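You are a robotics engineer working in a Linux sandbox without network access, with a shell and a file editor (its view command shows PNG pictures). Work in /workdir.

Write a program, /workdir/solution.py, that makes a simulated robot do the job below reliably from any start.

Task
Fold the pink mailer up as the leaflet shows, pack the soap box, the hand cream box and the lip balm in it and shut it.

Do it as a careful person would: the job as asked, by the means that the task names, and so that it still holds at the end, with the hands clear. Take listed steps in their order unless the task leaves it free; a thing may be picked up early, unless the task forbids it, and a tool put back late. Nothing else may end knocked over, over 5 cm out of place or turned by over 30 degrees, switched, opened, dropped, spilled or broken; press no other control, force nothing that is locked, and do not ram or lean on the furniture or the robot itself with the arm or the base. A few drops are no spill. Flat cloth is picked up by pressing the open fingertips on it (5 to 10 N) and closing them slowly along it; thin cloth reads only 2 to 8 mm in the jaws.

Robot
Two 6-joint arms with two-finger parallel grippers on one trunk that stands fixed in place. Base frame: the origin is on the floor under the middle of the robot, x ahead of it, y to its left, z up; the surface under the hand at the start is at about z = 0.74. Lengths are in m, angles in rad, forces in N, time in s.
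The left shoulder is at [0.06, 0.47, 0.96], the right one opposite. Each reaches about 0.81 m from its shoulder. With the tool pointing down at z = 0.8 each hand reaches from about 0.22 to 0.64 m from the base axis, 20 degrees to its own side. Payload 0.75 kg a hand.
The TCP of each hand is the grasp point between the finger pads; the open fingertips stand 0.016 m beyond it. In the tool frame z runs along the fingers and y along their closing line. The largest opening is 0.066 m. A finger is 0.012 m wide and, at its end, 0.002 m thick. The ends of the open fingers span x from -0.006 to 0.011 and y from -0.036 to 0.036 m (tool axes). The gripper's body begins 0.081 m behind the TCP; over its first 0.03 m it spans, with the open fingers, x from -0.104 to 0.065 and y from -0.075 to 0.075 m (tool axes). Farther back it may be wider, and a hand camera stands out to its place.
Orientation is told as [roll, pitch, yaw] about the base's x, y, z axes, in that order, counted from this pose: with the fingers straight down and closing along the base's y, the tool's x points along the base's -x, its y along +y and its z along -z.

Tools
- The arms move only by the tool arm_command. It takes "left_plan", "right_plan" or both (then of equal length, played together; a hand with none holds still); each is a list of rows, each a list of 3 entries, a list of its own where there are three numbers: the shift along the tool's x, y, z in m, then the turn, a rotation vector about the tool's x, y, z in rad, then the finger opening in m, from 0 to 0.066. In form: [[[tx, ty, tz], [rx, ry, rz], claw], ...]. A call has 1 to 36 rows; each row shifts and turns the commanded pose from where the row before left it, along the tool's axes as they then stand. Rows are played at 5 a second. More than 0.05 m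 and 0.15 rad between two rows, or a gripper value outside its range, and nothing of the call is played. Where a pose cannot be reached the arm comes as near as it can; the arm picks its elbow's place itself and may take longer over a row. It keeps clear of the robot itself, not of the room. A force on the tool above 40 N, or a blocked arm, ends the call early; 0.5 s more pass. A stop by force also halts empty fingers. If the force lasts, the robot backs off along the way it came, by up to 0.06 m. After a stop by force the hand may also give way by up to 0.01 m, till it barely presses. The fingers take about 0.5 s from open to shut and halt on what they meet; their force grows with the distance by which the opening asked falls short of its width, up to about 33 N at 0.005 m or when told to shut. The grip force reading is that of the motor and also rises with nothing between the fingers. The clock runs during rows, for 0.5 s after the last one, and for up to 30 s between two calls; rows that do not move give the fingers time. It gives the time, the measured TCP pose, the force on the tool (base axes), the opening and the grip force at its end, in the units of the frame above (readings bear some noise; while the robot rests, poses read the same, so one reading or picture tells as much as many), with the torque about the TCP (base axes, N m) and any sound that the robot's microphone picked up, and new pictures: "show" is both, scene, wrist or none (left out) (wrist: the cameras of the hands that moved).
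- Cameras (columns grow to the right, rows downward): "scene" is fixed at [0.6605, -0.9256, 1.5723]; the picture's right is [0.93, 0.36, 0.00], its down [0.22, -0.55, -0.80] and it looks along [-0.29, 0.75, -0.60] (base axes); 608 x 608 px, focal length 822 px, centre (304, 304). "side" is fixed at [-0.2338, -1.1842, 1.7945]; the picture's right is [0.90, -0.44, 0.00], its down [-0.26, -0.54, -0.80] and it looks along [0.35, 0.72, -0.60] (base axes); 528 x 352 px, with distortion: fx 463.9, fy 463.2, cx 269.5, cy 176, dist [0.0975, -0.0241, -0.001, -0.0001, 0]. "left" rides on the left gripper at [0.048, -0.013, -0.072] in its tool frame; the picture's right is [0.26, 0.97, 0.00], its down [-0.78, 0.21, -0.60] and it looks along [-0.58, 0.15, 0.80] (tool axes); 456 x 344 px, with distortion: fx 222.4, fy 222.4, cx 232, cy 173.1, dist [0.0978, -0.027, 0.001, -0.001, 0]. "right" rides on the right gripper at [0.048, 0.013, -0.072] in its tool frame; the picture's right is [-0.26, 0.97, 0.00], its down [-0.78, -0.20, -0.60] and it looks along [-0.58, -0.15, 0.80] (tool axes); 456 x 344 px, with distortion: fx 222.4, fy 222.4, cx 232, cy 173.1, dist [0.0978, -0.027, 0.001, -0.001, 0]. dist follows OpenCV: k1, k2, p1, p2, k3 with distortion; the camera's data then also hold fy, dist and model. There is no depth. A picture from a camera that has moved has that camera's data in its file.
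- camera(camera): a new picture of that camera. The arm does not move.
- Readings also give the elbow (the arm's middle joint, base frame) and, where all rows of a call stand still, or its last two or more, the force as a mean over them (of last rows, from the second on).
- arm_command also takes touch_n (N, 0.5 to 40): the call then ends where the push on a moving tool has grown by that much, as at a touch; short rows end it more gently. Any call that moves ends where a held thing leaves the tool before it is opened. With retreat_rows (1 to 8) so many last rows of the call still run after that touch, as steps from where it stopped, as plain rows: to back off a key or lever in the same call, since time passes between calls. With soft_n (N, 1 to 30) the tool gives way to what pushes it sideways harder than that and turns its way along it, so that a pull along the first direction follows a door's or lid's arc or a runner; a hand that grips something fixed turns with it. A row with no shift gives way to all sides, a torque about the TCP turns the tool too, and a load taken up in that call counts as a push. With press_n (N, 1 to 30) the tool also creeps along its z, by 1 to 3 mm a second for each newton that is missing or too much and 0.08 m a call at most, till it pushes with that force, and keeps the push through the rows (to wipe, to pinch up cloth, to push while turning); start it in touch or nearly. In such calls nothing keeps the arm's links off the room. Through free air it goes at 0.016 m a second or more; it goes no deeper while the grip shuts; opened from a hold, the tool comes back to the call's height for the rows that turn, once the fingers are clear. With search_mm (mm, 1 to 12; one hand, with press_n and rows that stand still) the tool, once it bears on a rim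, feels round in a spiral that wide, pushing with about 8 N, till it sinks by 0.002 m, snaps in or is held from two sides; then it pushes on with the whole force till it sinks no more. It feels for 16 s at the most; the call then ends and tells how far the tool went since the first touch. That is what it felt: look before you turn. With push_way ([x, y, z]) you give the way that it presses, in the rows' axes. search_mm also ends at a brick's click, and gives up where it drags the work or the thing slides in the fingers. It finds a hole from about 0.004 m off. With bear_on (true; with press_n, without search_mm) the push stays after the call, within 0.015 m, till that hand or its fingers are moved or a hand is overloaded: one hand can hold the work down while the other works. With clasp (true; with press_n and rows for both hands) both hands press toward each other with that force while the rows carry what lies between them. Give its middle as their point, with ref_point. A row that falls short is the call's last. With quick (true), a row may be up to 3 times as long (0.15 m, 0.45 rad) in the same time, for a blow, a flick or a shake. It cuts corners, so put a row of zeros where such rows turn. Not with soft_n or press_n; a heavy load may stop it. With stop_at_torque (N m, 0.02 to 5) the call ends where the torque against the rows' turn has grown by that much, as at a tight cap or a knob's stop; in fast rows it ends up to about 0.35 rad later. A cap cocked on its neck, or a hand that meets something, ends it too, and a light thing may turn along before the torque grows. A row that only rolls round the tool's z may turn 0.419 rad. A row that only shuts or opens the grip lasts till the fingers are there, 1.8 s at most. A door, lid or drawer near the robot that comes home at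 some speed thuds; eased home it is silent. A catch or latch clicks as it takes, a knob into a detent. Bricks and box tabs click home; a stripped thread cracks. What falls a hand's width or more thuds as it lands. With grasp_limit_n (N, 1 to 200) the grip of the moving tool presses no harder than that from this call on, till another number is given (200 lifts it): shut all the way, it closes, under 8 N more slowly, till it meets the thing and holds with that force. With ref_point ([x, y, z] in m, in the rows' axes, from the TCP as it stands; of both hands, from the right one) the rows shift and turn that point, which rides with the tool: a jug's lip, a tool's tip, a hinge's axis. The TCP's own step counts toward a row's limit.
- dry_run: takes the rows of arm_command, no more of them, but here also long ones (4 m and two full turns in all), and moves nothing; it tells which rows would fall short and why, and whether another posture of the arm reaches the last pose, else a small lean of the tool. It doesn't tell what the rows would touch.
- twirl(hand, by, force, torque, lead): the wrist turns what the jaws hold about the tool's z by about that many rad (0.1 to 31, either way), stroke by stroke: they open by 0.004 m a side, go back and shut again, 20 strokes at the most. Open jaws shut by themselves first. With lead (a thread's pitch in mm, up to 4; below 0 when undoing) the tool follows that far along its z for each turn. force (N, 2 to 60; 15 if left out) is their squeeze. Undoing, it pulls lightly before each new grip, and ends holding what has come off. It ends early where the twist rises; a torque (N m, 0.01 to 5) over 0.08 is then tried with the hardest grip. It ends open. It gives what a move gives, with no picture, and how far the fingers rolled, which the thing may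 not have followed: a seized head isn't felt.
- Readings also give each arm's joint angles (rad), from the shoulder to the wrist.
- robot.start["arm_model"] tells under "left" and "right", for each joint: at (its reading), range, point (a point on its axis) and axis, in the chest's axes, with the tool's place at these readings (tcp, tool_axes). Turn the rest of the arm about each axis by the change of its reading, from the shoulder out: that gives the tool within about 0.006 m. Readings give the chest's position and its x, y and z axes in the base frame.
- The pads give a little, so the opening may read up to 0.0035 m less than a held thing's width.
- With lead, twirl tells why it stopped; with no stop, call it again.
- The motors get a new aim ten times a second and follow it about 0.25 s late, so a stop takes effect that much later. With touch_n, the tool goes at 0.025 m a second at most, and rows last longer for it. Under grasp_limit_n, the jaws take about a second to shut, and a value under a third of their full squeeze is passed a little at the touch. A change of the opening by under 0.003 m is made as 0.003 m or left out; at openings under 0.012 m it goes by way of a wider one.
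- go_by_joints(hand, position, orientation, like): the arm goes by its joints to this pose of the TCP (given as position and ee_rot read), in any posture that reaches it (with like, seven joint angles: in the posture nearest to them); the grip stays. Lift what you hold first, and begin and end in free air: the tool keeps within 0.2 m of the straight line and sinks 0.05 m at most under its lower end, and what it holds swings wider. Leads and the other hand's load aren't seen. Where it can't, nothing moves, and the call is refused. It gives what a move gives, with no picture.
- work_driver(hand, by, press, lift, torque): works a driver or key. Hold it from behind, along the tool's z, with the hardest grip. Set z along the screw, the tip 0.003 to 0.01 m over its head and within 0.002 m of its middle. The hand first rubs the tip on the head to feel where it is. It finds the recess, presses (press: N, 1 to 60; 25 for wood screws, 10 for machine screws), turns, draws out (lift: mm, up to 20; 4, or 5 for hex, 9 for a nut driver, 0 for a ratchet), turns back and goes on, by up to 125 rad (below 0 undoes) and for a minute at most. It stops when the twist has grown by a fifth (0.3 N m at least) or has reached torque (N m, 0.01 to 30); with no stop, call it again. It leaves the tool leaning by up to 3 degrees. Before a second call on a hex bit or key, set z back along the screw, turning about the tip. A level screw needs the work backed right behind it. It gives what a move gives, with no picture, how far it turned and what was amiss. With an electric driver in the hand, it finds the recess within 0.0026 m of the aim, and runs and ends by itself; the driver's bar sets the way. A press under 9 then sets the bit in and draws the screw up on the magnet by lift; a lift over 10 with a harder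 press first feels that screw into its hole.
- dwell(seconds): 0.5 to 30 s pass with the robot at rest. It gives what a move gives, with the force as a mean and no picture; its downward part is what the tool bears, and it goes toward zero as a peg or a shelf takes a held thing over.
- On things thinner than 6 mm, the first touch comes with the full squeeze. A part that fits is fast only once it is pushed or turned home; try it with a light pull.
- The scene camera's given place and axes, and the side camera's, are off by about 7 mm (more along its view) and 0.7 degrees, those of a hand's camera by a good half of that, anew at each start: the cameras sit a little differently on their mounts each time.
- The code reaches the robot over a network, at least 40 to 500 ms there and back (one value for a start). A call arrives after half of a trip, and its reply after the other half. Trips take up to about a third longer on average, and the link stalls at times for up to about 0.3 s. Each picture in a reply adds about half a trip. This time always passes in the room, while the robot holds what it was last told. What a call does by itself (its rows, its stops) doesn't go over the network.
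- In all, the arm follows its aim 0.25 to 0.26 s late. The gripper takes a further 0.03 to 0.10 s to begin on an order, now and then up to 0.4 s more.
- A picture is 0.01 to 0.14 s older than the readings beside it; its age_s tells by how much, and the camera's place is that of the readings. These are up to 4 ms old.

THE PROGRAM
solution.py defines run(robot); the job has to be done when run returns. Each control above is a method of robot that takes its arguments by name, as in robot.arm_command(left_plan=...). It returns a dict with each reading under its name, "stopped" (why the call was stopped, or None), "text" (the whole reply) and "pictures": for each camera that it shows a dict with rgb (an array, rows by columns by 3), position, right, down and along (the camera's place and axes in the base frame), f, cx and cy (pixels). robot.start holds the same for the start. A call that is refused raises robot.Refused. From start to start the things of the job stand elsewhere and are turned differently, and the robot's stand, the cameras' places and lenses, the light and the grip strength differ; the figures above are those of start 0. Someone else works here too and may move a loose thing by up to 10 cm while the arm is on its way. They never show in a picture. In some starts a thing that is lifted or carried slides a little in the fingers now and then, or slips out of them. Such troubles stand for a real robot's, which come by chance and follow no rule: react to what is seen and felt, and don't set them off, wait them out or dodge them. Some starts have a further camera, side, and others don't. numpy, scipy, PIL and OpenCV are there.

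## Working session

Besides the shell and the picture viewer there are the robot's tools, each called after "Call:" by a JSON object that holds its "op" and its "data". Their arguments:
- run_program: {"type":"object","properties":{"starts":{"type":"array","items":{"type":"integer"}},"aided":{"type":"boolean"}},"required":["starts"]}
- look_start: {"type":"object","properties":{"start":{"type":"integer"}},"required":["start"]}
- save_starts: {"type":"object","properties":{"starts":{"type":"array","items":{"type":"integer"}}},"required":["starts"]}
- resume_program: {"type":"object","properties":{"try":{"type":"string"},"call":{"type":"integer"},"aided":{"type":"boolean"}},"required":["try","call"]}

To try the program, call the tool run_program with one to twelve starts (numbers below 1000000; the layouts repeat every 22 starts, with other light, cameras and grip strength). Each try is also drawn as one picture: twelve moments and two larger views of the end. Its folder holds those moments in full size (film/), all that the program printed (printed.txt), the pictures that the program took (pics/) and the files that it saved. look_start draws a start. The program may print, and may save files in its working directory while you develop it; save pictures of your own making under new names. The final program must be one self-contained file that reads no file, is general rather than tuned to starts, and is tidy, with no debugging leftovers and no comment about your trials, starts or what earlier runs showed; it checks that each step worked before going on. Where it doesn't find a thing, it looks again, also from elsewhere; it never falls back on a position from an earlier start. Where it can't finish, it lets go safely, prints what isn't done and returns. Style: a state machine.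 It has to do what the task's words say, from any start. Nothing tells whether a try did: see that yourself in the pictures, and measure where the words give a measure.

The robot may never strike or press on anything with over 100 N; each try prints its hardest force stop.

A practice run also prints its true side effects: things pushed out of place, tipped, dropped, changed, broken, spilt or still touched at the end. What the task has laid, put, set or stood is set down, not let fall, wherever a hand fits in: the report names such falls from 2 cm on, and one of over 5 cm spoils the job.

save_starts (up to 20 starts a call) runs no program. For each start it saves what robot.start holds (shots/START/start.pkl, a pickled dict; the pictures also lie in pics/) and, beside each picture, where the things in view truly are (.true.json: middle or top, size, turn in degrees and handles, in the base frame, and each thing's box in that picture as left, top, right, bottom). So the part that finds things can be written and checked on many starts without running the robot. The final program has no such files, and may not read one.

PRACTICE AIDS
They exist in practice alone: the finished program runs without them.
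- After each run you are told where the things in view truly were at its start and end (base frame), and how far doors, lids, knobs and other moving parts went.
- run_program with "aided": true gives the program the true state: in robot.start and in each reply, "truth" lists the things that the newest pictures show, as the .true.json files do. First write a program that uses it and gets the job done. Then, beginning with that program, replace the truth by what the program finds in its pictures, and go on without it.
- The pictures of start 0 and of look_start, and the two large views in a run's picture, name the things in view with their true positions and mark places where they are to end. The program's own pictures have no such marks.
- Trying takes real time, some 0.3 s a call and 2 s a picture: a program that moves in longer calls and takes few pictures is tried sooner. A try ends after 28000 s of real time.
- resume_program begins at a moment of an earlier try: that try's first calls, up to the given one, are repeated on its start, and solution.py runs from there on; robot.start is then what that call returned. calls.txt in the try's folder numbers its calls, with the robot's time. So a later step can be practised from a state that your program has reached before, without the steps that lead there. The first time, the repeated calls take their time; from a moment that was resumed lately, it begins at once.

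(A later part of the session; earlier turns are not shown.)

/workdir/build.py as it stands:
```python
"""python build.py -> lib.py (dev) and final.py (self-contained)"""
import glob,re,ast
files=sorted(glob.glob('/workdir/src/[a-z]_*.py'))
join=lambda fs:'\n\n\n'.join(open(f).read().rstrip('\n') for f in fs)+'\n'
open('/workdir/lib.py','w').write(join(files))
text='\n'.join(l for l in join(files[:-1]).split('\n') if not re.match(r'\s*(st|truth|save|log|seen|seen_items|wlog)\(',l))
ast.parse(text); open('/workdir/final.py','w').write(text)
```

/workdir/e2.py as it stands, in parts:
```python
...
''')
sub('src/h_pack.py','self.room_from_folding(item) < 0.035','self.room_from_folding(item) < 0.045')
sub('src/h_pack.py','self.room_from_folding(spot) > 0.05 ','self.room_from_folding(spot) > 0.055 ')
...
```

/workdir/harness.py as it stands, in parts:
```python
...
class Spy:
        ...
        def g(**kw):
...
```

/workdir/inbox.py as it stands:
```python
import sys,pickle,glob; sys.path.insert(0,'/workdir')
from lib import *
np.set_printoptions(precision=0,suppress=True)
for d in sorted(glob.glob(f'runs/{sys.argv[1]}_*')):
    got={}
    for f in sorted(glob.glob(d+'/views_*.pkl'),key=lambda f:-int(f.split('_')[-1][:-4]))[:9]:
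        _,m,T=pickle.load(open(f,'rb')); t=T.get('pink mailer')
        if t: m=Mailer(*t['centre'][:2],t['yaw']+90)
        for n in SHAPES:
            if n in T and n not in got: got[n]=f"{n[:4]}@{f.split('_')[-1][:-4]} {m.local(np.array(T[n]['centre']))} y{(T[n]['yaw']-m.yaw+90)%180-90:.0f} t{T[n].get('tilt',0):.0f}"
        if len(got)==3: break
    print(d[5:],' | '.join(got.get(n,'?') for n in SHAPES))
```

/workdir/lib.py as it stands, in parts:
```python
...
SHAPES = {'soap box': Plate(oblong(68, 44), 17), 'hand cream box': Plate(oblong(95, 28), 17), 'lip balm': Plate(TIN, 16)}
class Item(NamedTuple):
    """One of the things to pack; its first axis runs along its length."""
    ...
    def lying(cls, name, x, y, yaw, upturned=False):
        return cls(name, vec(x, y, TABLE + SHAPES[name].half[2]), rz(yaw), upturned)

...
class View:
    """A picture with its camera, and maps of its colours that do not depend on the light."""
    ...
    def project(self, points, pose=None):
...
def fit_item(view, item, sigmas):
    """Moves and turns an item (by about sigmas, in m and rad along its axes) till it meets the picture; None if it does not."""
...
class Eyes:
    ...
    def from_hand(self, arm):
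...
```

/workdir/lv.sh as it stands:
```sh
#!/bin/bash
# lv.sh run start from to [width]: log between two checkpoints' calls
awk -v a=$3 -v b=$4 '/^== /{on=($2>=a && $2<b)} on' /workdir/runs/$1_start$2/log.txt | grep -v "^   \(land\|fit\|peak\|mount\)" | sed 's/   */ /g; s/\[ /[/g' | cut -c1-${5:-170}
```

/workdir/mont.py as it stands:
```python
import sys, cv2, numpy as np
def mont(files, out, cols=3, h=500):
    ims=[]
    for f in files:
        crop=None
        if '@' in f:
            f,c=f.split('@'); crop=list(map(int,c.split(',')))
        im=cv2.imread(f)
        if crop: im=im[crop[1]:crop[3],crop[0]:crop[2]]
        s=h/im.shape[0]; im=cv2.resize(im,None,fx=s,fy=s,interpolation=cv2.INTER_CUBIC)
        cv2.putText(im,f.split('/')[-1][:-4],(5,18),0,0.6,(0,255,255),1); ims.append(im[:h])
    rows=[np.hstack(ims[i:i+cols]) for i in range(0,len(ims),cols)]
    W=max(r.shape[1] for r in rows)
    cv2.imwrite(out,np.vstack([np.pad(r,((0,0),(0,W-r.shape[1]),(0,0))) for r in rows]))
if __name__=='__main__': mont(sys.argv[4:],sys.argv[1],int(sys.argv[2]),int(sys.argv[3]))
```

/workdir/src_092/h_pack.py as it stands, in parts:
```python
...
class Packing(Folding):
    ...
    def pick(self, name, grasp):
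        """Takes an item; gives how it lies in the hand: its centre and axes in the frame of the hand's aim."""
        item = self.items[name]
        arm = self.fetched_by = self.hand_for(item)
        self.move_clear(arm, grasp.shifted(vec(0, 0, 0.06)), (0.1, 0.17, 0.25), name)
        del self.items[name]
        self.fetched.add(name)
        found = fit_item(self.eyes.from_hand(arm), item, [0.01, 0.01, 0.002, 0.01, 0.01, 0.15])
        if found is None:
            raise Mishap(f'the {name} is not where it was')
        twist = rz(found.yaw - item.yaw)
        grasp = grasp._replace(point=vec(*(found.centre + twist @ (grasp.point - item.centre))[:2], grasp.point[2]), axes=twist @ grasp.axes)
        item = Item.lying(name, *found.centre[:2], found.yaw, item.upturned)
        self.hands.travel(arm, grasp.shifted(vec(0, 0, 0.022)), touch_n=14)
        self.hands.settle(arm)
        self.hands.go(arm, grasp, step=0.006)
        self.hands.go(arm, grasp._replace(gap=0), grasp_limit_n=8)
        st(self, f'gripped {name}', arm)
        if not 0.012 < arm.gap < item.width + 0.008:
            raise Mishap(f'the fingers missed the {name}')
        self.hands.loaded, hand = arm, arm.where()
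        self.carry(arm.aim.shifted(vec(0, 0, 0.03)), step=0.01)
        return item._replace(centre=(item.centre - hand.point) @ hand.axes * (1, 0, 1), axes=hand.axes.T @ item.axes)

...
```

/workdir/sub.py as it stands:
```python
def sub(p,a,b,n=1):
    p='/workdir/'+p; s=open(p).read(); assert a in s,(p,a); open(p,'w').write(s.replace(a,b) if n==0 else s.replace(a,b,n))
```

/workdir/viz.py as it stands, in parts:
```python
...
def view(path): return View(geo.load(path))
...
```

```bash
cd /workdir; python sm.py 095 | cut -c1-700; python inbox.py 095
```

```text
095_start131 room@40['MISHAP the lip balm is not where it was'] scan@60#1 room@76#1['MISHAP the lip balm is not where it was'] scan@82#2 room@98#2 balm@695['MISHAP the lip balm is not where it was'] balm@708#1['MISHAP the lip balm is not where it was'] balm@738#2['MISHAP the lip balm is not where it was'] balm@768#3['MISHAP the lip balm is not where it was'] balm@798#4 | HALT
095_start177 balm@557['MISHAP the lip balm is not where it was'] balm@570#1 shut@652['MISHAP the mailer is not seen where it was'] wings@688#1 shut@694#1 | END done
095_start179 balm@604['MISHAP the lip balm is not where it was'] balm@617#1 shut@705 | END done
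095_start180 shut@668 | END done
095_start184 shut@679 | END done
095_start186 shut@661 | END done
095_start188 shut@716 | END done
095_start191 balm@572['MISHAP the fingers missed the lip balm', 'STOP stopped in row 2 (left hand): the force on '] balm@591#1 shut@674 | END done
095_start193 front@191 front@236#1 cream@606['MISHAP the fingers missed the hand cream box'] cream@621#1 shut@734 | END done
095_start194 shut@635 | END done
095_start195 wing@70 wing@129#1 shut@693 | END done
095_start197 soap@560['MISHAP the mailer is not seen where it was', 'STOP stopped in row 10 (right hand): the force o'] shut@695 | END done
095_start131 soap@798 [  7. -48.  11.] y4 t0 | hand@798 [ 1. -1. 11.] y2 t0 | lip @798 [145. 263.   8.] y26 t0
095_start177 soap@745 [-20. -51.  12.] y0 t0 | hand@745 [ -8. -11.  12.] y0 t0 | lip @741 [-34.  35.  11.] y-75 t0
095_start179 soap@750 [  3. -52.  11.] y3 t0 | hand@750 [ 1. -5. 11.] y3 t0 | lip @750 [ 3. 44. 11.] y-45 t0
095_start180 soap@714 [  7. -51.  11.] y4 t0 | hand@714 [  5. -11.  11.] y7 t0 | lip @714 [ 2. 43. 11.] y-39 t0
095_start184 soap@726 [  6. -54.  11.] y-3 t0 | hand@726 [ 4. -6. 11.] y2 t0 | lip @726 [ 3. 44. 11.] y-26 t0
095_start186 soap@707 [  7. -48.  11.] y7 t0 | hand@707 [  4. -10.  11.] y8 t0 | lip @707 [ 3. 45. 11.] y62 t0
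095_start188 soap@767 [ -1. -53.  12.] y2 t0 | hand@767 [ 0. -7. 12.] y1 t0 | lip @767 [ 6. 44. 11.] y-82 t0
095_start191 soap@716 [  2. -50.  12.] y4 t0 | hand@716 [ 1. -9. 12.] y3 t0 | lip @716 [ 3. 44. 11.] y-64 t0
095_start193 soap@783 [  3. -51.  11.] y3 t0 | hand@783 [ 1. -8. 11.] y-3 t0 | lip @783 [ 3. 43. 11.] y-56 t0
095_start194 soap@689 [  1. -52.  11.] y4 t0 | hand@689 [ 4. -8. 11.] y1 t0 | lip @689 [ 3. 43. 11.] y-40 t0
095_start195 soap@742 [ -2. -50.  12.] y0 t0 | hand@742 [ 3. -9. 12.] y2 t0 | lip @742 [ 3. 44. 11.] y-2 t0
095_start197 soap@745 [  4. -50.  11.] y3 t0 | hand@745 [ 4. -8. 11.] y5 t0 | lip @745 [ 3. 44. 11.] y28 t0
```

```bash
cd /workdir && ./lv.sh 095 177 652 800 150 | head -40; echo; ./lv.sh 095 197 560 590 150; echo; ./lv.sh 095 191 572 591 150; echo;  ./lv.sh 095 193 191 236 150
```

```text
== 652 shut the lid (0) t=1314
 #656 SEEN 0.399 0.012 2 share 0.94 n 735 err -4 -2 1|
 borne 22 [-0.9 4.1 2. ] [-0.6 -1.8 29.3]
 #666 SEEN 0.400 0.010 2 share 0.83 n 865 err -4 -5 -0|
#669 pinched l tip [-20.2 55.7 197.1] lag [-1.3 2.3 -2.2] F [-1.2 2.6 2. ] gap 1.8
#670 tuck l tip [-28. 59.9 124.6] lag [-13.2 -2. -5.1] F [-1. 0.1 0. ] gap 1.8
 #678 SEEN 0.419 0.010 -0 share 0.09 n 112 err -125 -7 -0| lid 36/25 tuck 20/0
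MISHAP the mailer is not seen where it was
 #688 SEEN 0.541 0.017 1 share 0.93 n 1934 err -3 -0 1| lid 27/25 tuck 2/0
== 688 fold the lid's wings in (1) t=1399
 #694 SEEN 0.541 0.016 1 share 0.93 n 1805 err -3 -1 1| L.wing 82/81 R.wing 80/80
== 694 shut the lid (1) t=1410
 #698 SEEN 0.541 0.018 1 share 0.90 n 859 err -3 1 1|
 borne 22 [0.2 1.8 0.5] [0.4 1. 24.2]
 #705 SEEN 0.541 0.014 1 share 0.88 n 907 err -3 -3 1| lid 25/25
#708 pinched l tip [-5.4 56.1 203. ] lag [-1.1 1.9 -0.1] F [-3.2 1.3 1.2] gap 1.8
#709 tuck l tip [-38.1 58.5 125.4] lag [-3.5 -0.5 -5.8] F [-6.4 2.8 2.2] gap 2.4
 #717 SEEN 0.542 0.014 -1 share 0.96 n 917 err -4 -2 1| tuck 50/52 R.wing 80/87
#724 tuck bent l tip [-36.3 24.6 99.2] lag [1.6 0.6 -3.5] F [-6.4 4. 2. ] gap 47.2
 #727 SEEN 0.543 0.013 -1 share 0.94 n 724 err -3 -3 1| lid 51/50 tuck 119/117 L.wing 82/88 R.wing 80/88
#728 tuck in l tip [-38.2 24.7 71.6] lag [-2.5 0.3 2.3] F [-1.4 -1. 8.9] gap 47.8
#731 lid l tip [1.3 29.3 72.2] lag [0.1 0.2 -0.9] F [-1.4 1.4 17. ] gap 66.0
 #741 SEEN 0.543 0.016 -1 share 0.94 n 1610 err -3 -0 1| lid 92/84 tuck 90/95 L.wing 82/89 R.wing 80/88
 #745 SEEN 0.544 0.014 -1 share 0.92 n 1242 err -2 -2 1| lid 101/84 L.wing 82/89 R.wing 80/88
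END done
 #748 T: None L.top 94, R.top 95, L.lid wing 89, L.outer 90, R.lid wing 88, R.outer 90, tuck flap 95, front 90, lid 84

== 560 pack the soap box (0) t=1092
#567 gripped soap box r tip [71.3 -424.9 3.3] lag [0.7 0.9 1.2] F [-2.9 -0.5 -0.4] gap 43.5
 #574 SEEN 0.410 0.015 -1 share 0.43 n 257 err -3 2 -1|
MISHAP the mailer is not seen where it was
 #575 STOP stopped in row 10 (right hand): the force on the tool changed by as much as was asked; the [0.3, 0.5, 0.3] [-0.2, -1.0, 4.5]
 #586 SEEN 0.415 0.013 0 share 0.76 n 978 err 3 1 -1| lid -3/-5 L.wing 13/10 R.wing 3/0
 in box soap box 1.0 0.0
== 586 pack the hand cream box (0) t=1154
#593 gripped hand cream box r tip [-28.4 -310.8 3.6] lag [0.5 -0.4 1. ] F [1.1 -0.1 6.2] gap 27.5
 #600 SEEN 0.414 0.013 0 share 0.60 n 426 err 2 1 -1|
#612 set down r tip [2.7 -3.9 7.5] lag [3.7 -5.2 -2.3] F [-1.1 1.1 4.8] gap 26.9
 #620 SEEN 0.417 0.010 1 share 0.78 n 1002 err 3 2 -0| R.wing 4/0
 in box hand cream box 1.0 0.0

== 572 pack the lip balm (0) t=1212
#581 gripped lip balm l tip [-31.5 338.9 4.3] lag [-16.3 5.3 0.8] F [-12.8 6.6 23.8] gap 57.4
MISHAP the fingers missed the lip balm
 #582 STOP stopped in row 2 (left hand): the force on the tool passed its limit at 48 N (the readings [0.7, -0.1, 0.1] [0.4, -0.1, 0.7]
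 #591 SEEN 0.410 0.011 2 share 0.85 n 1359 err 2 -2 -1| R.wing 1/0
 in box lip balm 0.04 0.0

== 191 fold the front wall (0) t=328
#199 pinched l tip [75.5 96.4 89.1] lag [1.4 1.9 -1.8] F [-4.3 1. 2.6] gap 2.0
 #203 SEEN 0.395 0.023 -3 share 0.85 n 1060 err -3 -3 1| back 79/74 lid -9/-4
 borne 22 [-0.7 0.3 0.2] [3.4 -3.7 22.2]
#223 front (45, 6) r tip [-102.9 81.5 22.4] lag [4.8 -0.4 8.9] F [-6.5 -3.4 -1.6] gap 51.5
#224 front (108, 8) r tip [-3.7 67.9 67.6] lag [-38.1 12.7 -18.9] F [-1.8 -3.6 -0.3] gap 31.9
#225 front (142, 10) r tip [9.2 70.6 47.3] lag [-27.3 9.7 -14.2] F [1.6 1.1 0.5] gap 31.9
#227 front (74, 0) r tip [-70.9 79.5 35.8] lag [-0.7 0. 13. ] F [2.5 6.7 -1.7] gap 31.9
 #236 SEEN 0.405 0.020 -0 share 0.89 n 1423 err -4 -3 1| front 53/? back 71/? lid -12/? L.wing 9/11
```

```bash
cd /workdir && sed -n 1,322p src/c_vision.py
```

```text
# ---------------------------------------------------------------- pictures

class View:
    """A picture with its camera, and maps of its colours that do not depend on the light."""

    def __init__(self, picture):
        self.rgb = np.asarray(picture['rgb'])
        axes = np.array([picture['right'], picture['down'], picture['along']], float).T
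        self.given = self.pose = np.array(picture['position'], float), Rotation.from_matrix(axes).as_matrix()
        self.focal = vec(picture['f'], picture.get('fy', picture['f']))
        self.centre = vec(picture['cx'], picture['cy'])
        self.dist = np.array(picture.get('dist', np.zeros(5)), float)
        smooth = cv2.GaussianBlur(self.rgb.astype(np.float32), (0, 0), 0.7)
        logs = np.log(smooth + 6)
        self.bright = smooth.max(axis=2) / np.percentile(smooth.max(axis=2), 90)
        magenta = logs[..., 0] + logs[..., 2] - 2 * logs[..., 1]
        warm = logs[..., 0] - logs[..., 2]
        grey = (self.bright > 0.55) & (np.abs(magenta) < 0.2) & (np.abs(warm) < 0.4)
        if grey.sum() > 500:
            magenta, warm = magenta - np.median(magenta[grey]), warm - np.median(warm[grey])
        self.dark = (self.bright < 0.3) & ((magenta < 0.45) | (self.bright < 0.12))
        pink = (magenta > 0.2) & (magenta < 0.55) & (warm > 0.05) & (warm < 0.35)
        self.bare = (self.bright > 0.45) & (pink | (np.abs(magenta) < 0.12) & (np.abs(warm) < 0.15))
        solid = cv2.morphologyEx(np.uint8(~self.bare), cv2.MORPH_OPEN, np.ones((3, 3)))
        regions = cv2.connectedComponents(np.pad(solid, 1, constant_values=1))[1]
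        self.surroundings = cv2.dilate(np.uint8(regions == regions[0, 0]), np.ones((3, 3)))[1:-1, 1:-1] > 0
        metal = (np.abs(magenta) < 0.17) & (np.abs(warm) < 0.33) & ~self.dark
        sheen = logs[..., 1] - ndimage.gaussian_filter(logs[..., 1] * metal, 6) / ndimage.gaussian_filter(metal + 1e-4, 6)
        self.marks = {'soap box': magenta < -0.2, 'hand cream box': warm - np.abs(magenta) / 2 > 0.35,
                      'lip balm': (magenta > 0.45) & (magenta - warm > 0.4), 'bare metal': metal}
        self.tints = {name: np.clip(tint, 0, 1) for name, tint in (
            ('mailer', magenta / 0.38), ('soap box', -magenta / 0.36), ('bare metal', metal * (0.5 + 7 * sheen)),
            ('hand cream box', (warm - np.abs(magenta) / 2) / 0.55), ('lip balm', (magenta + 3 * np.minimum(warm, 0)) / 0.3))}

    def project(self, points, pose=None):
        position, axes = pose or self.pose
        q = (points - position) @ axes
        depth = np.maximum(q[..., 2], 1e-3)
        x, y = q[..., 0] / depth, q[..., 1] / depth
        k1, k2, p1, p2, k3 = self.dist
        r2 = np.minimum(x * x + y * y, 2.5)
        gain = 1 + r2 * (k1 + r2 * (k2 + r2 * k3))
        lens = np.stack([x * gain + (2 * p1 * x * y + p2 * (r2 + 2 * x * x)) * (r2 < 2.5),
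                         y * gain + (2 * p2 * x * y + p1 * (r2 + 2 * y * y)) * (r2 < 2.5)], -1)
        return np.clip(lens * self.focal + self.centre, -2e4, 2e4)

    def inside(self, pixels, margin=0):
        rows, cols = self.dark.shape
        return ((pixels[..., 0] >= margin) & (pixels[..., 0] <= cols - 1 - margin)
                & (pixels[..., 1] >= margin) & (pixels[..., 1] <= rows - 1 - margin))

    def normals(self, points, ways, pose):
        """Pixels of points on lines, and the lines' normals in the picture."""
        pixels = self.project(points, pose)
        along = self.project(points + 0.001 * ways, pose) - pixels
        return pixels, along[:, ::-1] * [1, -1] / (np.linalg.norm(along, axis=1, keepdims=True) + 1e-9)

    def silhouette(self, plates, pose=None, scale=1):
        position, axes = pose or self.pose
        mask = np.zeros(np.multiply(self.dark.shape, scale), np.uint8)
        for plate, R, t in plates:
            sides = np.roll(plate.outline, -1, axis=0) - plate.outline
            dense = (plate.outline[:, None] + sides[:, None] * np.linspace(0, 1, 8, endpoint=False)[:, None])
            for layer in np.linspace(-1, 1, 3 + round(plate.half[2] / 0.0006) // 4 * 4):
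                points = (dense.reshape(-1, 3) + layer * plate.half) @ R.T + t
                points = points[(points - position) @ axes[:, 2] > 0.01]
                if len(points) > 2:
                    pixels = (self.project(points, pose) + 0.5) * scale - 0.5
                    cv2.fillPoly(mask, [np.round(pixels * 8).astype(np.int32)], 1, shift=3)
        return mask


def sample(image, pixels):
    grid = np.asarray(pixels, np.float32)
    flat = grid.reshape(-1, grid.shape[-2], 2)
    values = cv2.remap(np.asarray(image, np.float32), flat, None, cv2.INTER_LINEAR, borderMode=cv2.BORDER_REPLICATE)
    return values.reshape(grid.shape[:-1])


def nudged(pose, change):
    return pose[0] + change[:3], turn(change[3:6]) @ pose[1]


def find_steps(view, tint, blind, pixels, normals, reach):
    """Along each normal, the nearest place where the tint falls away. Gives which were found, and their pixels."""
    steps = np.arange(-reach - 4, reach + 4.1)
    line = pixels[:, None] + steps[:, None] * normals[:, None]
    values, hidden = sample(tint, line), (sample(blind, line) > 0.5) | ~view.inside(line)

    def mean(profile, shifts):
        return sum(profile[:, 4 + k:len(steps) - 4 + k] for k in shifts) / len(shifts)

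    drop = mean(values, (-3, -2, -1)) - mean(values, (1, 2, 3))
    usable = (mean(hidden * 1.0, (-4, -3, 3, 4)) == 0) & (drop > 0.45)
    score = np.where(usable, drop - 0.3 * np.abs(steps[4:-4]) / max(reach, 6), -1)
    best, rows = score.argmax(1), np.arange(len(pixels))
    window = values[rows[:, None], best[:, None] + np.arange(1, 8)]
    high, low = window[:, :2].mean(1), window[:, -2:].mean(1)
    share = np.clip((window - low[:, None]) / np.maximum(high - low, 0.2)[:, None], 0, 1)
    return score[rows, best] > 0, pixels + (steps[best + 4] + share.sum(1) - 3.5)[:, None] * normals


def robust_step(residuals, p, sigmas, reach):
    """One Gauss-Newton step on residuals in pixels, with Gaussian priors about zero.

    Gives the new parameters, their covariance and the number of residuals that agree with them.
    """
    r = residuals(p)
    jacobian = np.stack([(residuals(p + step * 0.01) - r) / 0.01 for step in np.diag(sigmas)], 1)
    move = np.zeros(len(p))
    for scale in (reach / 2, reach / 3, reach / 4, reach / 5):
        weights = 0.3 / (1 + ((r + jacobian @ move) / max(scale, 0.8)) ** 2) ** 2 / max(scale, 1)
        normal = jacobian.T @ (jacobian * weights[:, None]) + np.eye(len(p))
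        move = -np.linalg.solve(normal, jacobian.T @ (weights * r) + p / sigmas)
    agree = int((np.abs(r + jacobian @ move) < 1.5).sum())
    return p + move * sigmas, np.linalg.inv(normal) * np.outer(sigmas, sigmas), agree


def match_outline(view, thing, pose, reach):
    """Pairs the silhouette of a thing with the picture's edges.

    Gives the indices of the rim points, their outward normals, the pixels found and the number of points in sight.
    """
    plates, points = thing.plates(), rim_points(thing)
    pixels, normals = view.normals(points, np.vstack([plate.ways @ R.T for plate, R, _ in plates]), pose)
    across = pixels[:, None] + vec(-3, -1, 1, 3)[:, None] * normals[:, None]
    cover = sample(view.silhouette(plates, pose, 2), (across + 0.5) * 2 - 0.5) > 0.5
    outward = cover[:, :2].all(1) & ~cover[:, 2:].any(1)
    inward = cover[:, 2:].all(1) & ~cover[:, :2].any(1)
    normals[inward] *= -1
    index = np.flatnonzero((outward | inward) & view.inside(pixels, 4) & ((points - pose[0]) @ pose[1][:, 2] > 0.02))
    if len(index) == 0:
        return index, normals[index], pixels[index], 0
    found, edges = find_steps(view, view.tints[thing.colour], view.dark, pixels[index], normals[index], reach)
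    in_sight = int((sample(view.dark, across[index]) < 0.5).all(1).sum())
    return index[found], normals[index][found], edges[found], in_sight


class Fit(NamedTuple):
    values: np.ndarray
    covariance: np.ndarray
    agree: int      # points of the silhouette that lie on an edge
    share: float    # their share of those in sight


def refine(views, state_of, sigmas, reaches=(24, 16, 10, 6, 4, 3)):
    """Fits parameters so that a thing's silhouette meets the pictures'.

    state_of(parameters) gives the thing and one camera pose for each view.
    """
    sigmas = np.asarray(sigmas, float)
    fit = Fit(np.zeros(len(sigmas)), np.diag(sigmas ** 2), 0, 0.0)
    for reach in reaches:
        thing, poses = state_of(fit.values)
        matches = [match_outline(view, thing, pose, reach) for view, pose in zip(views, poses)]

        def residuals(p):
            model, cameras = state_of(p)
            points = rim_points(model)
            return np.concatenate([((view.project(points[index], pose) - edges) * normals).sum(1)
                                   for view, pose, (index, normals, edges, _) in zip(views, cameras, matches)])

        if sum(len(match[0]) for match in matches) >= 8:
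            values, covariance, agree = robust_step(residuals, fit.values, sigmas, reach)
            fit = Fit(values, covariance, agree, agree / max(sum(match[3] for match in matches), 1))
    return fit


def overlap(views, thing):
    """How well a thing's silhouette covers its colour in the views, and nothing else."""
    return sum(((2 * view.tints[thing.colour] - 1) * ~view.dark)[view.silhouette(thing.plates()) > 0].sum() for view in views)


def fit_mount(views):
    """How a hand camera sits off its given pose (tool frame), from the outline of the fingertips; None if unseen."""
    lines = (((18.6, 8.8, -20), (11.5, -1.4, 11), 14), ((7, 0, 16), (1.2, 0, 16), 6), ((-1.3, 0, 13), (-6.9, 0, -20), 14))
    ways = np.vstack([[-s * unit(np.subtract(b, a) * vec(1, s, 1))] * n for s in (1, -1) for a, b, n in lines])
    finger = np.vstack([np.linspace(a, b, n) for a, b, n in lines]) / 1000

    def outline(view, p):
        play = p[6:].reshape(-1, 2)[views.index(view)]
        points = [(finger + vec(0, view.gap / 2 + shift, 0)) * (1, s, 1) for s, shift in zip((1, -1), play)]
        return view.normals(np.vstack(points), ways, nudged(view.in_tool, p))

    sigmas = np.r_[0.003, 0.003, 0.004, 0.007, 0.007, 0.007, [0.0007] * 2 * len(views)]
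    values, agree = np.zeros(len(sigmas)), 0
    for reach in (24, 18, 12, 8, 5, 3):
        lines_seen = [outline(view, values) for view in views]
        steps = [find_steps(view, np.clip((0.6 - view.bright) / 0.45, 0, 1), view.bright < 0, *line, reach)
                 for view, line in zip(views, lines_seen)]

        def residuals(p):
            return np.concatenate([((outline(view, p)[0] - edges) * normals).sum(1)[found]
                                   for view, (_, normals), (found, edges) in zip(views, lines_seen, steps)])

        values, _, agree = robust_step(residuals, values, sigmas, reach)
    log('   mount', round(agree / len(ways) / len(views), 2), values[:6] * [1e3, 1e3, 1e3, 57, 57, 57], values[6:] * 1e3)
    return values[:6] if agree > 0.4 * len(ways) * len(views) else None


def search_table(views, lying, yaws, cell, hidden=()):
    """Likely places of a flat thing, the best first: where its top covers its colour in the views, with none around.

    lying(x, y, yaw) makes the thing.
    """
    plate, _, centre = lying(0, 0, 0).plates()[0]
    x, y = np.meshgrid(np.arange(0.0, 0.8, cell), np.arange(-0.6, 0.6, cell), indexing='ij')
    grid = np.stack([x, y, np.full_like(x, centre[2] + plate.half[2])], -1)
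    votes, voters = np.zeros_like(x), np.zeros_like(x)
    for view in views:
        pixels, tint = view.project(grid), view.tints[lying(0, 0, 0).colour]
        blind = view.dark | view.surroundings & (tint < 0.8) | cv2.dilate(view.silhouette(hidden), np.ones((5, 5))).astype(bool)
        in_sight = view.inside(pixels) * (1 - sample(blind, pixels))
        votes += (2 * sample(tint, pixels) - 1) * in_sight
        voters += in_sight
    reach = int(np.linalg.norm(rim_points(lying(0, 0, 0))[:, :2], axis=1).max() / cell) + 7
    evidence = np.pad(votes / np.maximum(voters, 1), reach).astype(np.float32)
    best, best_yaw = np.full_like(x, -1), np.zeros_like(x)
    for yaw in yaws:
        shape = np.zeros((2 * reach + 1, 2 * reach + 1), np.uint8)
        for plate, R, t in lying(0, 0, yaw).plates():
            cv2.fillPoly(shape, [np.round((plate.outline @ R.T + t)[:, 1::-1] / cell + reach).astype(np.int32)], 1)
        around = cv2.dilate(shape, np.ones((13, 13))) - shape
        inner = cv2.matchTemplate(evidence, (shape / shape.sum()).astype(np.float32), cv2.TM_CCORR)
        outer = cv2.matchTemplate(np.maximum(evidence, 0), (around / around.sum()).astype(np.float32), cv2.TM_CCORR)
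        best_yaw[inner - outer > best] = yaw
        best = np.maximum(best, inner - outer)
    best[np.hypot(x - SHOULDER[0], np.abs(y) - SHOULDER[1]) > 0.73] = -1
    while best.max() > 0.1:
        peak = np.unravel_index(best.argmax(), best.shape)
        log('   peak', f'{best[peak]:.2f}@{x[peak]:.2f},{y[peak]:.2f}')
        yield lying(x[peak], y[peak], best_yaw[peak])
        best[np.hypot(x - x[peak], y - y[peak]) < 0.05] = -1


def search_blank(views):
    return next(search_table(views, Mailer, range(-180, 180, 3), 0.005), None)


def search_mailer(views, mailer):
    """Places near the given one at which the mailer, folded as it is, would lie on its colour in the views."""
    points, scores = face_points(mailer)[::4] - mailer.origin, {}
    shifts = np.array(list(product(np.arange(-0.12, 0.121, 0.015), np.arange(-0.12, 0.121, 0.015), [0])))
    for yaw in range(-48, 49, 8):
        total = 0
        for view in views:
            pixels = view.project(mailer.origin + shifts[:, None] + points @ rz(yaw).T)
            total += np.mean(sample((view.tints['mailer'] - 0.6) * ~view.dark, pixels) * view.inside(pixels), axis=1)
        scores[(*shifts[total.argmax(), :2], yaw)] = total.max()
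    return [mailer.moved(*move) for move in sorted(scores, key=scores.get, reverse=True)[:3]]


def shifted_between(before, after, blank):
    """Whether the blank has moved between two pictures of a fixed camera."""
    places = []
    for view in before, after:
        fit = refine([view], lambda p: (blank.moved(*p), [view.given]), [0.02, 0.02, 6])
        places.append(np.r_[fit.values / (0.004, 0.004, 1.5), fit.share / 0.25])
    log('   shift', *places)
    return np.abs(places[0] - places[1]).max() > 1


def seen_in_box(views, name, mailer):
    """Whether a view shows a patch of the item's colour inside the box, or the lip balm's bare bottom at its left end."""
    def patch(colour, rightmost):
        floor = np.array([[mailer.point(u, v, CARD + 16) for u in range(-52, 53, 2)] for v in range(rightmost, 87, 2)])
        return np.max([cv2.blur(sample(view.marks[colour] & (view.bright > 0.15), view.project(floor)), (15, 15)) for view in views if view.arm])

    log('   in box', name, round(patch(name, -86), 2), round(patch('bare metal', 16), 2))
    return patch(name, -86) > 0.25 or name == 'lip balm' and patch('bare metal', 16) > 0.5


def search_item(views, name, mailer):
    """Where the item lies on the table, or None."""
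    disc = Item.lying(name, 0, 0, 0).round
    for guess in islice(search_table(views, partial(Item.lying, name), [0] if disc else range(0, 180, 6), 0.0025,
                                     mailer.plates() if disc or mailer.folds['back'] > 30 else ()), 4):
        if sum(fit_item(view, guess, [0.006, 0.006, 0.001, 0.01, 0.01, 0.1]) is not None for view in views) >= 2:
            return guess
    return None


def search_upturned_tin(views):
    """Where the lip balm lies upside down, or None: several views must show a disc of bare metal with a darker rim all round."""
    x, y = np.meshgrid(np.arange(0.15, 0.75, 0.002), np.arange(-0.56, 0.56, 0.002), indexing='ij')
    grid, rings = np.stack([x, y, np.full_like(x, TABLE + 0.016)], -1), []
    for view in views:
        pixels = view.project(grid)
        top = sample(view.tints['bare metal'], pixels) * view.inside(pixels)
        inner, outer = ([np.roll(top, cells, (0, 1)) for cells in np.rint(np.multiply(TIN[::2], scale)).astype(int)] for scale in (0.41, 0.59))
        rings.append(cv2.dilate(np.sort(np.subtract(inner, outer), axis=0)[2], np.ones((3, 3))))
    score = np.sort(rings, axis=0)[-3:-1].mean(axis=0)
    peak = np.unravel_index(score.argmax(), score.shape)
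    log('   peak', f'{score[peak]:.2f}@{x[peak]:.2f},{y[peak]:.2f}')
    return Item.lying('lip balm', x[peak], y[peak], 0, upturned=True) if score[peak] > 0.3 else None


def fit_item(view, item, sigmas):
    """Moves and turns an item (by about sigmas, in m and rad along its axes) till it meets the picture; None if it does not."""
    def state_of(p):
        return item._replace(centre=item.centre + item.axes @ p[:3], axes=item.axes @ turn(p[3:] * (1, 1, not item.round))), [view.pose]

    fit = refine([view], state_of, sigmas, (20, 14, 10, 6, 4, 3))
    log('   fit', f'{fit.share:.2f}/{fit.agree}', fit.values * [1e3, 1e3, 1e3, 57, 57, 57])
    return state_of(fit.values)[0] if fit.share > (0.35 if item.upturned else 0.55) and fit.agree > 12 else None


def find_clutter(views, items):
    """Points in the other things that stand on the table: columns under places through which no view sees the table."""
    x, y, z = np.meshgrid(np.arange(0.2, 0.62, 0.007), np.arange(-0.6, 0.6, 0.007), TABLE + np.arange(0.025, 0.16, 0.008), indexing='ij')
    grid = np.stack([x, y, z], -1).reshape(len(x), -1, 3)
    free, witnesses = np.zeros(grid.shape[:2], bool), np.zeros(grid.shape[:2])
    for view in views:
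        pixels = view.project(grid)
        known = np.zeros_like(view.bare)
        for item in items:
            known |= (cv2.dilate(view.silhouette(item.plates()), np.ones((7, 7))) > 0) & (view.bright > 0.45)
        free |= view.inside(pixels) & (sample(cv2.erode(np.uint8(view.bare | known), np.ones((5, 5))), pixels) > 0.5)
        witnesses += view.inside(pixels) & (sample(~(view.bare | view.surroundings | known), pixels) > 0.5)
    lumps, _ = ndimage.label((~free & (witnesses >= 2)).reshape(x.shape), np.ones((3, 3, 3)))
    filled = (lumps > 0) & (np.bincount(lumps.ravel())[lumps] >= 5)
    return grid.reshape(*x.shape, 3)[np.logical_or.accumulate(filled[..., ::-1], axis=2)[..., ::-1]]
```

```bash
cd /workdir && R=runs/095_start131; grep -B2 "MISHAP" $R/log.txt | sed 's/   */ /g' | cut -c1-150; grep "items" $R/log.txt | cut -c1-200|tail -3; grep -n "camera" $R/calls.txt | awk '$1+0>694' | head -3; ls $R/pics | grep -v json | tail -75 | head -14 | tr '\n' ' '; grep -B2 "MISHAP the lip" runs/095_start17[79]/log.txt | sed 's/   */ /g' | cut -c1-150; grep -A3 "^== 572" runs/095_start191/log.txt | cut -c1-150
```

```text
 aside lip balm [550. 280. 748.] 0.0
 fit 3.67/11 [ 2.2 -0.2 0.4 -0. 0. 0. ]
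MISHAP the lip balm is not where it was
--
 aside lip balm [550. 280. 748.] 0.0
 fit 5.00/10 [ 1.8 4.6 0. -0. 0. 0. ]
MISHAP the lip balm is not where it was
--
== 695 pack the lip balm (0) t=1437
 fit 3.00/6 [-0.5 -4.5 0.1 0. -0. 0. ]
MISHAP the lip balm is not where it was
--
 items {'lip ': [550.0, 275.0, [10.0, -9.0]]} 2600
 fit 2.67/8 [0.2 1.1 0.1 0. 0. 0. ]
MISHAP the lip balm is not where it was
--
 items {'lip ': [550.0, 275.0, [10.0, -9.0]]} 974
 fit 4.00/8 [-0. 0.4 0.1 0. 0. 0. ]
MISHAP the lip balm is not where it was
--
 items {'lip ': [548.0, 275.0, [7.0, -9.0]]} 1214
 fit 0.60/9 [ 2.6 0.8 0.3 -0. 0. 0. ]
MISHAP the lip balm is not where it was
  items {'lip ': [550.0, 275.0, [10.0, -9.0]]} 2600
  items {'lip ': [550.0, 275.0, [10.0, -9.0]]} 974
  items {'lip ': [548.0, 275.0, [7.0, -9.0]]} 1214
695:695 1439.0 s camera
697:697 1445.7 s camera
705:705 1472.2 s camera
661_left.png 662_right.png 671_scene.png 672_side.png 673_left.png 674_right.png 676_right.png 686_right.png 687_scene.png 688_side.png 689_right.png 701_scene.png 702_side.png 703_left.png runs/095_start177/log.txt-== 557 pack the lip balm (0) t=1110
runs/095_start177/log.txt- fit 0.80/12 [ 3.3 5. 0.3 -0. 0. 0. ]
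runs/095_start177/log.txt:MISHAP the lip balm is not where it was
--
runs/095_start179/log.txt-== 604 pack the lip balm (0) t=1254
runs/095_start179/log.txt- fit 0.00/0 [0. 0. 0. 0. 0. 0.]
runs/095_start179/log.txt:MISHAP the lip balm is not where it was
== 572 pack the lip balm (0) t=1212
   fit 1.17/27 [ 1.   0.7  0.9 -0.   0.   0. ]
#581 gripped lip balm l tip [-31.5 338.9   4.3] lag [-16.3   5.3   0.8] F [-12.8   6.6  23.8] gap 57.4
MISHAP the fingers missed the lip balm
```

```bash
cd /workdir && R=runs/095_start131; ls $R/pics | grep -v json | tail -62 | tr '\n' ' '; echo; grep -c camera $R/calls.txt; ls $R/pics | grep -c png
cat > pic.py <<'E'
"""pic(run, call): the picture file of a camera call"""
import glob,sys
def pic(run,call):
    cams=[int(l.split()[0]) for l in open(f'/workdir/runs/{run}/calls.txt') if 'camera' in l]
    F=sorted(glob.glob(f'/workdir/runs/{run}/pics/*.png'),key=lambda f:int(f.split('/')[-1].split('_')[0]))
    F=F[len(F)-len(cams):]
    k=min(i for i,c in enumerate(cams) if c>=call); return F[k]
if __name__=='__main__':
    for a in sys.argv[1:]: r,c=a.split(':'); print(pic(r,int(c)))
E
python pic.py 095_start131:41 095_start131:696 095_start177:558 095_start179:605 095_start191:573 095_start191:592; python mont.py v/a.png 3 344 $(python pic.py 095_start131:77 095_start131:696 095_start177:558 095_start179:605 095_start191:573 095_start193:607)
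```

```text
703_left.png 704_right.png 706_right.png 713_right.png 714_scene.png 715_side.png 716_right.png 732_scene.png 733_side.png 734_left.png 735_right.png 737_left.png 745_scene.png 746_side.png 747_left.png 748_right.png 750_left.png 751_right.png 753_left.png 754_right.png 756_left.png 757_right.png 760_left.png 761_right.png 763_scene.png 764_side.png 767_left.png 775_scene.png 776_side.png 777_left.png 778_right.png 780_left.png 781_right.png 783_left.png 784_right.png 786_left.png 787_right.png 790_left.png 791_right.png 793_scene.png 794_side.png 797_left.png 805_scene.png 806_side.png 807_left.png 808_right.png 810_left.png 811_right.png 813_left.png 814_right.png 816_left.png 817_right.png 820_left.png 821_right.png 823_scene.png 824_side.png 827_left.png 835_scene.png 836_side.png 837_left.png 838_right.png 839_scene.png 
234
238
/workdir/runs/095_start131/pics/052_right.png
/workdir/runs/095_start131/pics/737_left.png
/workdir/runs/095_start177/pics/595_left.png
/workdir/runs/095_start179/pics/644_left.png
/workdir/runs/095_start191/pics/616_left.png
/workdir/runs/095_start191/pics/635_left.png
```

View /workdir/v/a.png

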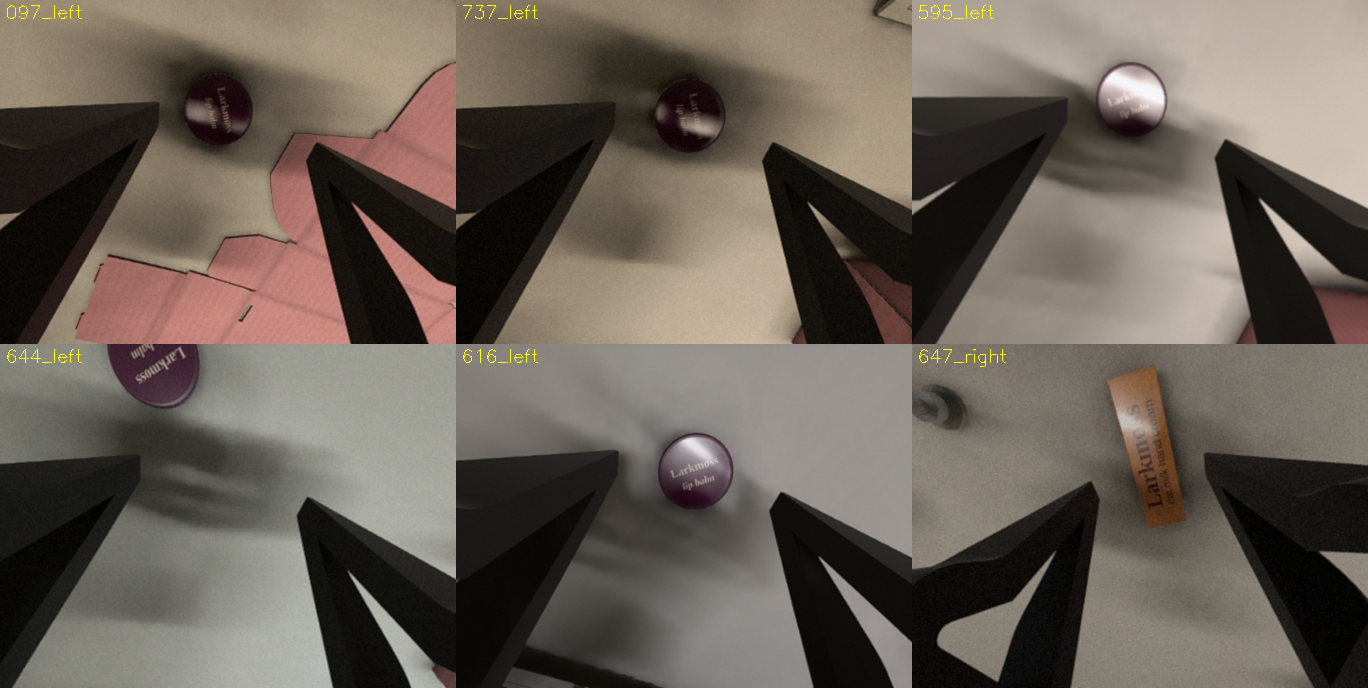

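```bash
cd /workdir && cat > t43.py <<'E'
import json,cv2,numpy as np
from pic import pic
from lib import *
from PIL import Image
def load(f):
    d=json.load(open(f[:-4]+'.json')); d['rgb']=np.array(Image.open(f).convert('RGB')); d.setdefault('f',d.get('fx')); return View(d)
if __name__=='__main__':
    rows=[]
    for r,c in (('131',77),('131',696),('131',797),('177',558),('191',573)):
        v=load(pic('095_start'+r,c)); g=lambda a:np.uint8(np.clip(np.dstack([a]*3)*255,0,255))
        rows.append(np.vstack([x[40:190,130:330] for x in(v.rgb[...,::-1],g(v.tints['lip balm']),g(v.dark*.5+.5*(v.dark&(v.tints['lip balm']<.5))))]))
    cv2.imwrite('v/a.png',np.hstack(rows))
E
python t43.py
```

```text
(no output)
```

View /workdir/v/a.png

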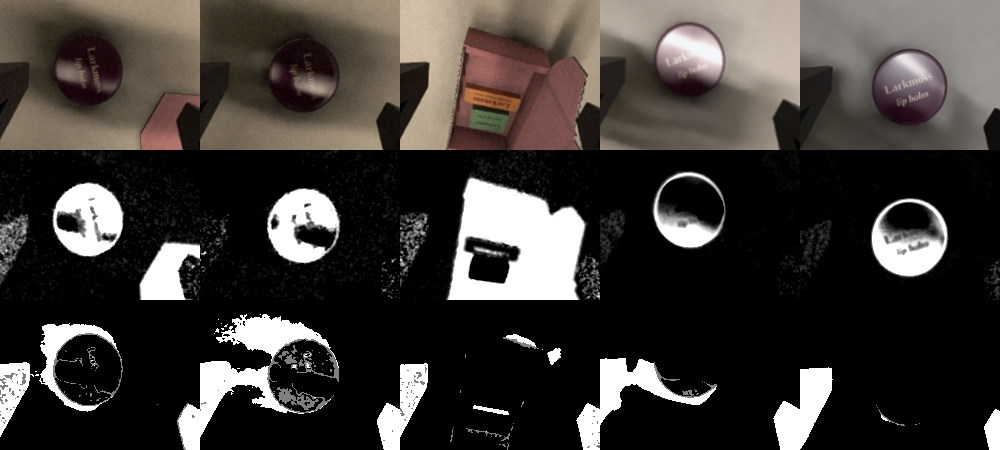

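```bash
cd /workdir && python - <<'E'
from sub import sub
sub('src/h_pack.py','''        found = fit_item(self.eyes.from_hand(arm), item, [0.01, 0.01, 0.002, 0.01, 0.01, 0.15])
        if found is None:
''','''        view, sigmas = self.eyes.from_hand(arm), [0.01, 0.01, 0.002, 0.01, 0.01, 0.15]
        found = fit_item(view, item, sigmas)
        if found is None:
            view.dark[:] = False    # in the hand's shadow an item may look as dark as a finger
            found = fit_item(view, item, sigmas)
        if found is None:
''')
E
python build.py; cat > t44.py <<'E'
import pickle,lib,harness
from t43 import *
lib.log=print
for r,ck,c in (('131',76,77),('131',695,696),('131',708,726),('177',557,558),('179',604,605),('191',572,573)):
    j=pickle.load(open(f'runs/095_start{r}/ck_{ck}.pkl','rb')); v=load(pic('095_start'+r,c)); v.dark[:]=False
    it=j.items.get('lip balm') or Item.lying('lip balm',.55,.275,0)
    print(r,c,v.project(it.centre)); print(fit_item(v,it,[0.01, 0.01, 0.002, 0.01, 0.01, 0.15]) is not None)
for r,cs in (('191',(572,591)),('193',(606,621)),('177',(666,678,688))):
    for c in cs:
        _,m,T=pickle.load(open(f'runs/095_start{r}/views_{c}.pkl','rb')); print(r,c,{n:(T[n]['centre'],T[n]['yaw'],T[n].get('tilt')) for n in list(SHAPES)+['pink mailer'] if n in T})
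E
python t44.py; sed -n 573,584p runs/095_start191/calls.txt | tr '\n' ';'; sed -n 664,680p runs/095_start177/calls.txt | tr '\n' ';'; R=runs/095_start177; python mont.py v/a.png 4 330 $R/seen_666_scene.jpg $R/seen_678_scene.jpg $R/seen_678_left.jpg $R/seen_688_scene.jpg  $R/seen_741_left.jpg $R/seen_741_right.jpg $R/seen_745_left.jpg $R/seen_745_scene.jpg
```

```text
131 77 [258.9 117.3]
   fit 0.00/0 [0. 0. 0. 0. 0. 0.]
False
131 696 [259.5 109.5]
   fit 0.96/25 [-8.7 14.2 -0.1 -0.   0.   0. ]
True
131 726 [260.1 111.8]
   fit 0.08/2 [-0.4 -2.1 -0.  -0.  -0.   0. ]
False
177 558 [218.5 119.4]
   fit 0.50/12 [10.5  2.5  0.2 -0.   0.   0. ]
False
179 605 [225.8 115.7]
   fit 0.00/0 [0. 0. 0. 0. 0. 0.]
False
191 573 [235.2 127.9]
   fit 0.46/12 [ 2.7 -1.   0.2  0.  -0.   0. ]
False
191 572 {'soap box': ([0.413, -0.036, 0.751], -173.0, 0), 'hand cream box': ([0.408, 0.011, 0.751], -178.0, 0), 'lip balm': ([0.342, 0.357, 0.748], -38.0, 0), 'pink mailer': ([0.408, 0.013, 0.741], -87.0, 0)}
191 591 {'soap box': ([0.413, -0.036, 0.751], -173.0, 0), 'hand cream box': ([0.408, 0.011, 0.751], -178.0, 0), 'lip balm': ([0.345, 0.348, 0.748], -44.0, 0), 'pink mailer': ([0.408, 0.013, 0.741], -87.0, 0)}
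193 606 {'soap box': ([0.408, -0.017, 0.751], 2.0, 0), 'hand cream box': ([0.315, -0.317, 0.748], -150.0, 0), 'lip balm': ([0.531, 0.343, 0.748], 126.0, 0), 'pink mailer': ([0.405, 0.023, 0.741], -88.0, 0)}
193 621 {'soap box': ([0.408, -0.017, 0.751], 2.0, 0), 'hand cream box': ([0.293, -0.264, 0.748], -152.0, 0), 'lip balm': ([0.531, 0.343, 0.748], 126.0, 0), 'pink mailer': ([0.405, 0.023, 0.741], -88.0, 0)}
177 666 {'soap box': ([0.412, -0.034, 0.752], -176.0, 0), 'hand cream box': ([0.409, 0.007, 0.752], 4.0, 0), 'lip balm': ([0.406, 0.058, 0.752], -56.0, 0), 'pink mailer': ([0.404, 0.015, 0.742], -88.0, 0)}
177 678 {'soap box': ([0.523, -0.034, 0.751], -180.0, 0), 'hand cream box': ([0.536, 0.006, 0.751], 0.0, 0), 'lip balm': ([0.51, 0.053, 0.751], -75.0, 0), 'pink mailer': ([0.544, 0.017, 0.741], -90.0, 0)}
177 688 {'soap box': ([0.523, -0.034, 0.751], -180.0, 0), 'hand cream box': ([0.536, 0.006, 0.751], 0.0, 0), 'lip balm': ([0.51, 0.053, 0.751], -75.0, 0), 'pink mailer': ([0.544, 0.017, 0.741], -90.0, 0)}
573 1219.9 s arm_command;574 1220.2 s camera;575 1222.9 s arm_command;576 1223.9 s arm_command;577 1225.3 s arm_command;578 1226.4 s arm_command;579 1227.5 s arm_command;580 1229.2 s arm_command;581 1235.1 s arm_command;582 1236.4 s arm_command;583 1244.6 s arm_command;584 1246.5 s arm_command;664 1333.0 s camera;665 1333.5 s camera;666 1333.9 s camera;667 1341.4 s arm_command;668 1343.2 s arm_command;669 1344.9 s arm_command;670 1349.9 s arm_command;671 1365.7 s dwell;672 1368.2 s arm_command;673 1370.0 s arm_command;674 1371.4 s arm_command;675 1377.0 s arm_command;676 1377.2 s camera;677 1377.7 s camera;678 1378.1 s camera;679 1383.6 s arm_command;680 1385.8 s arm_command;
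```

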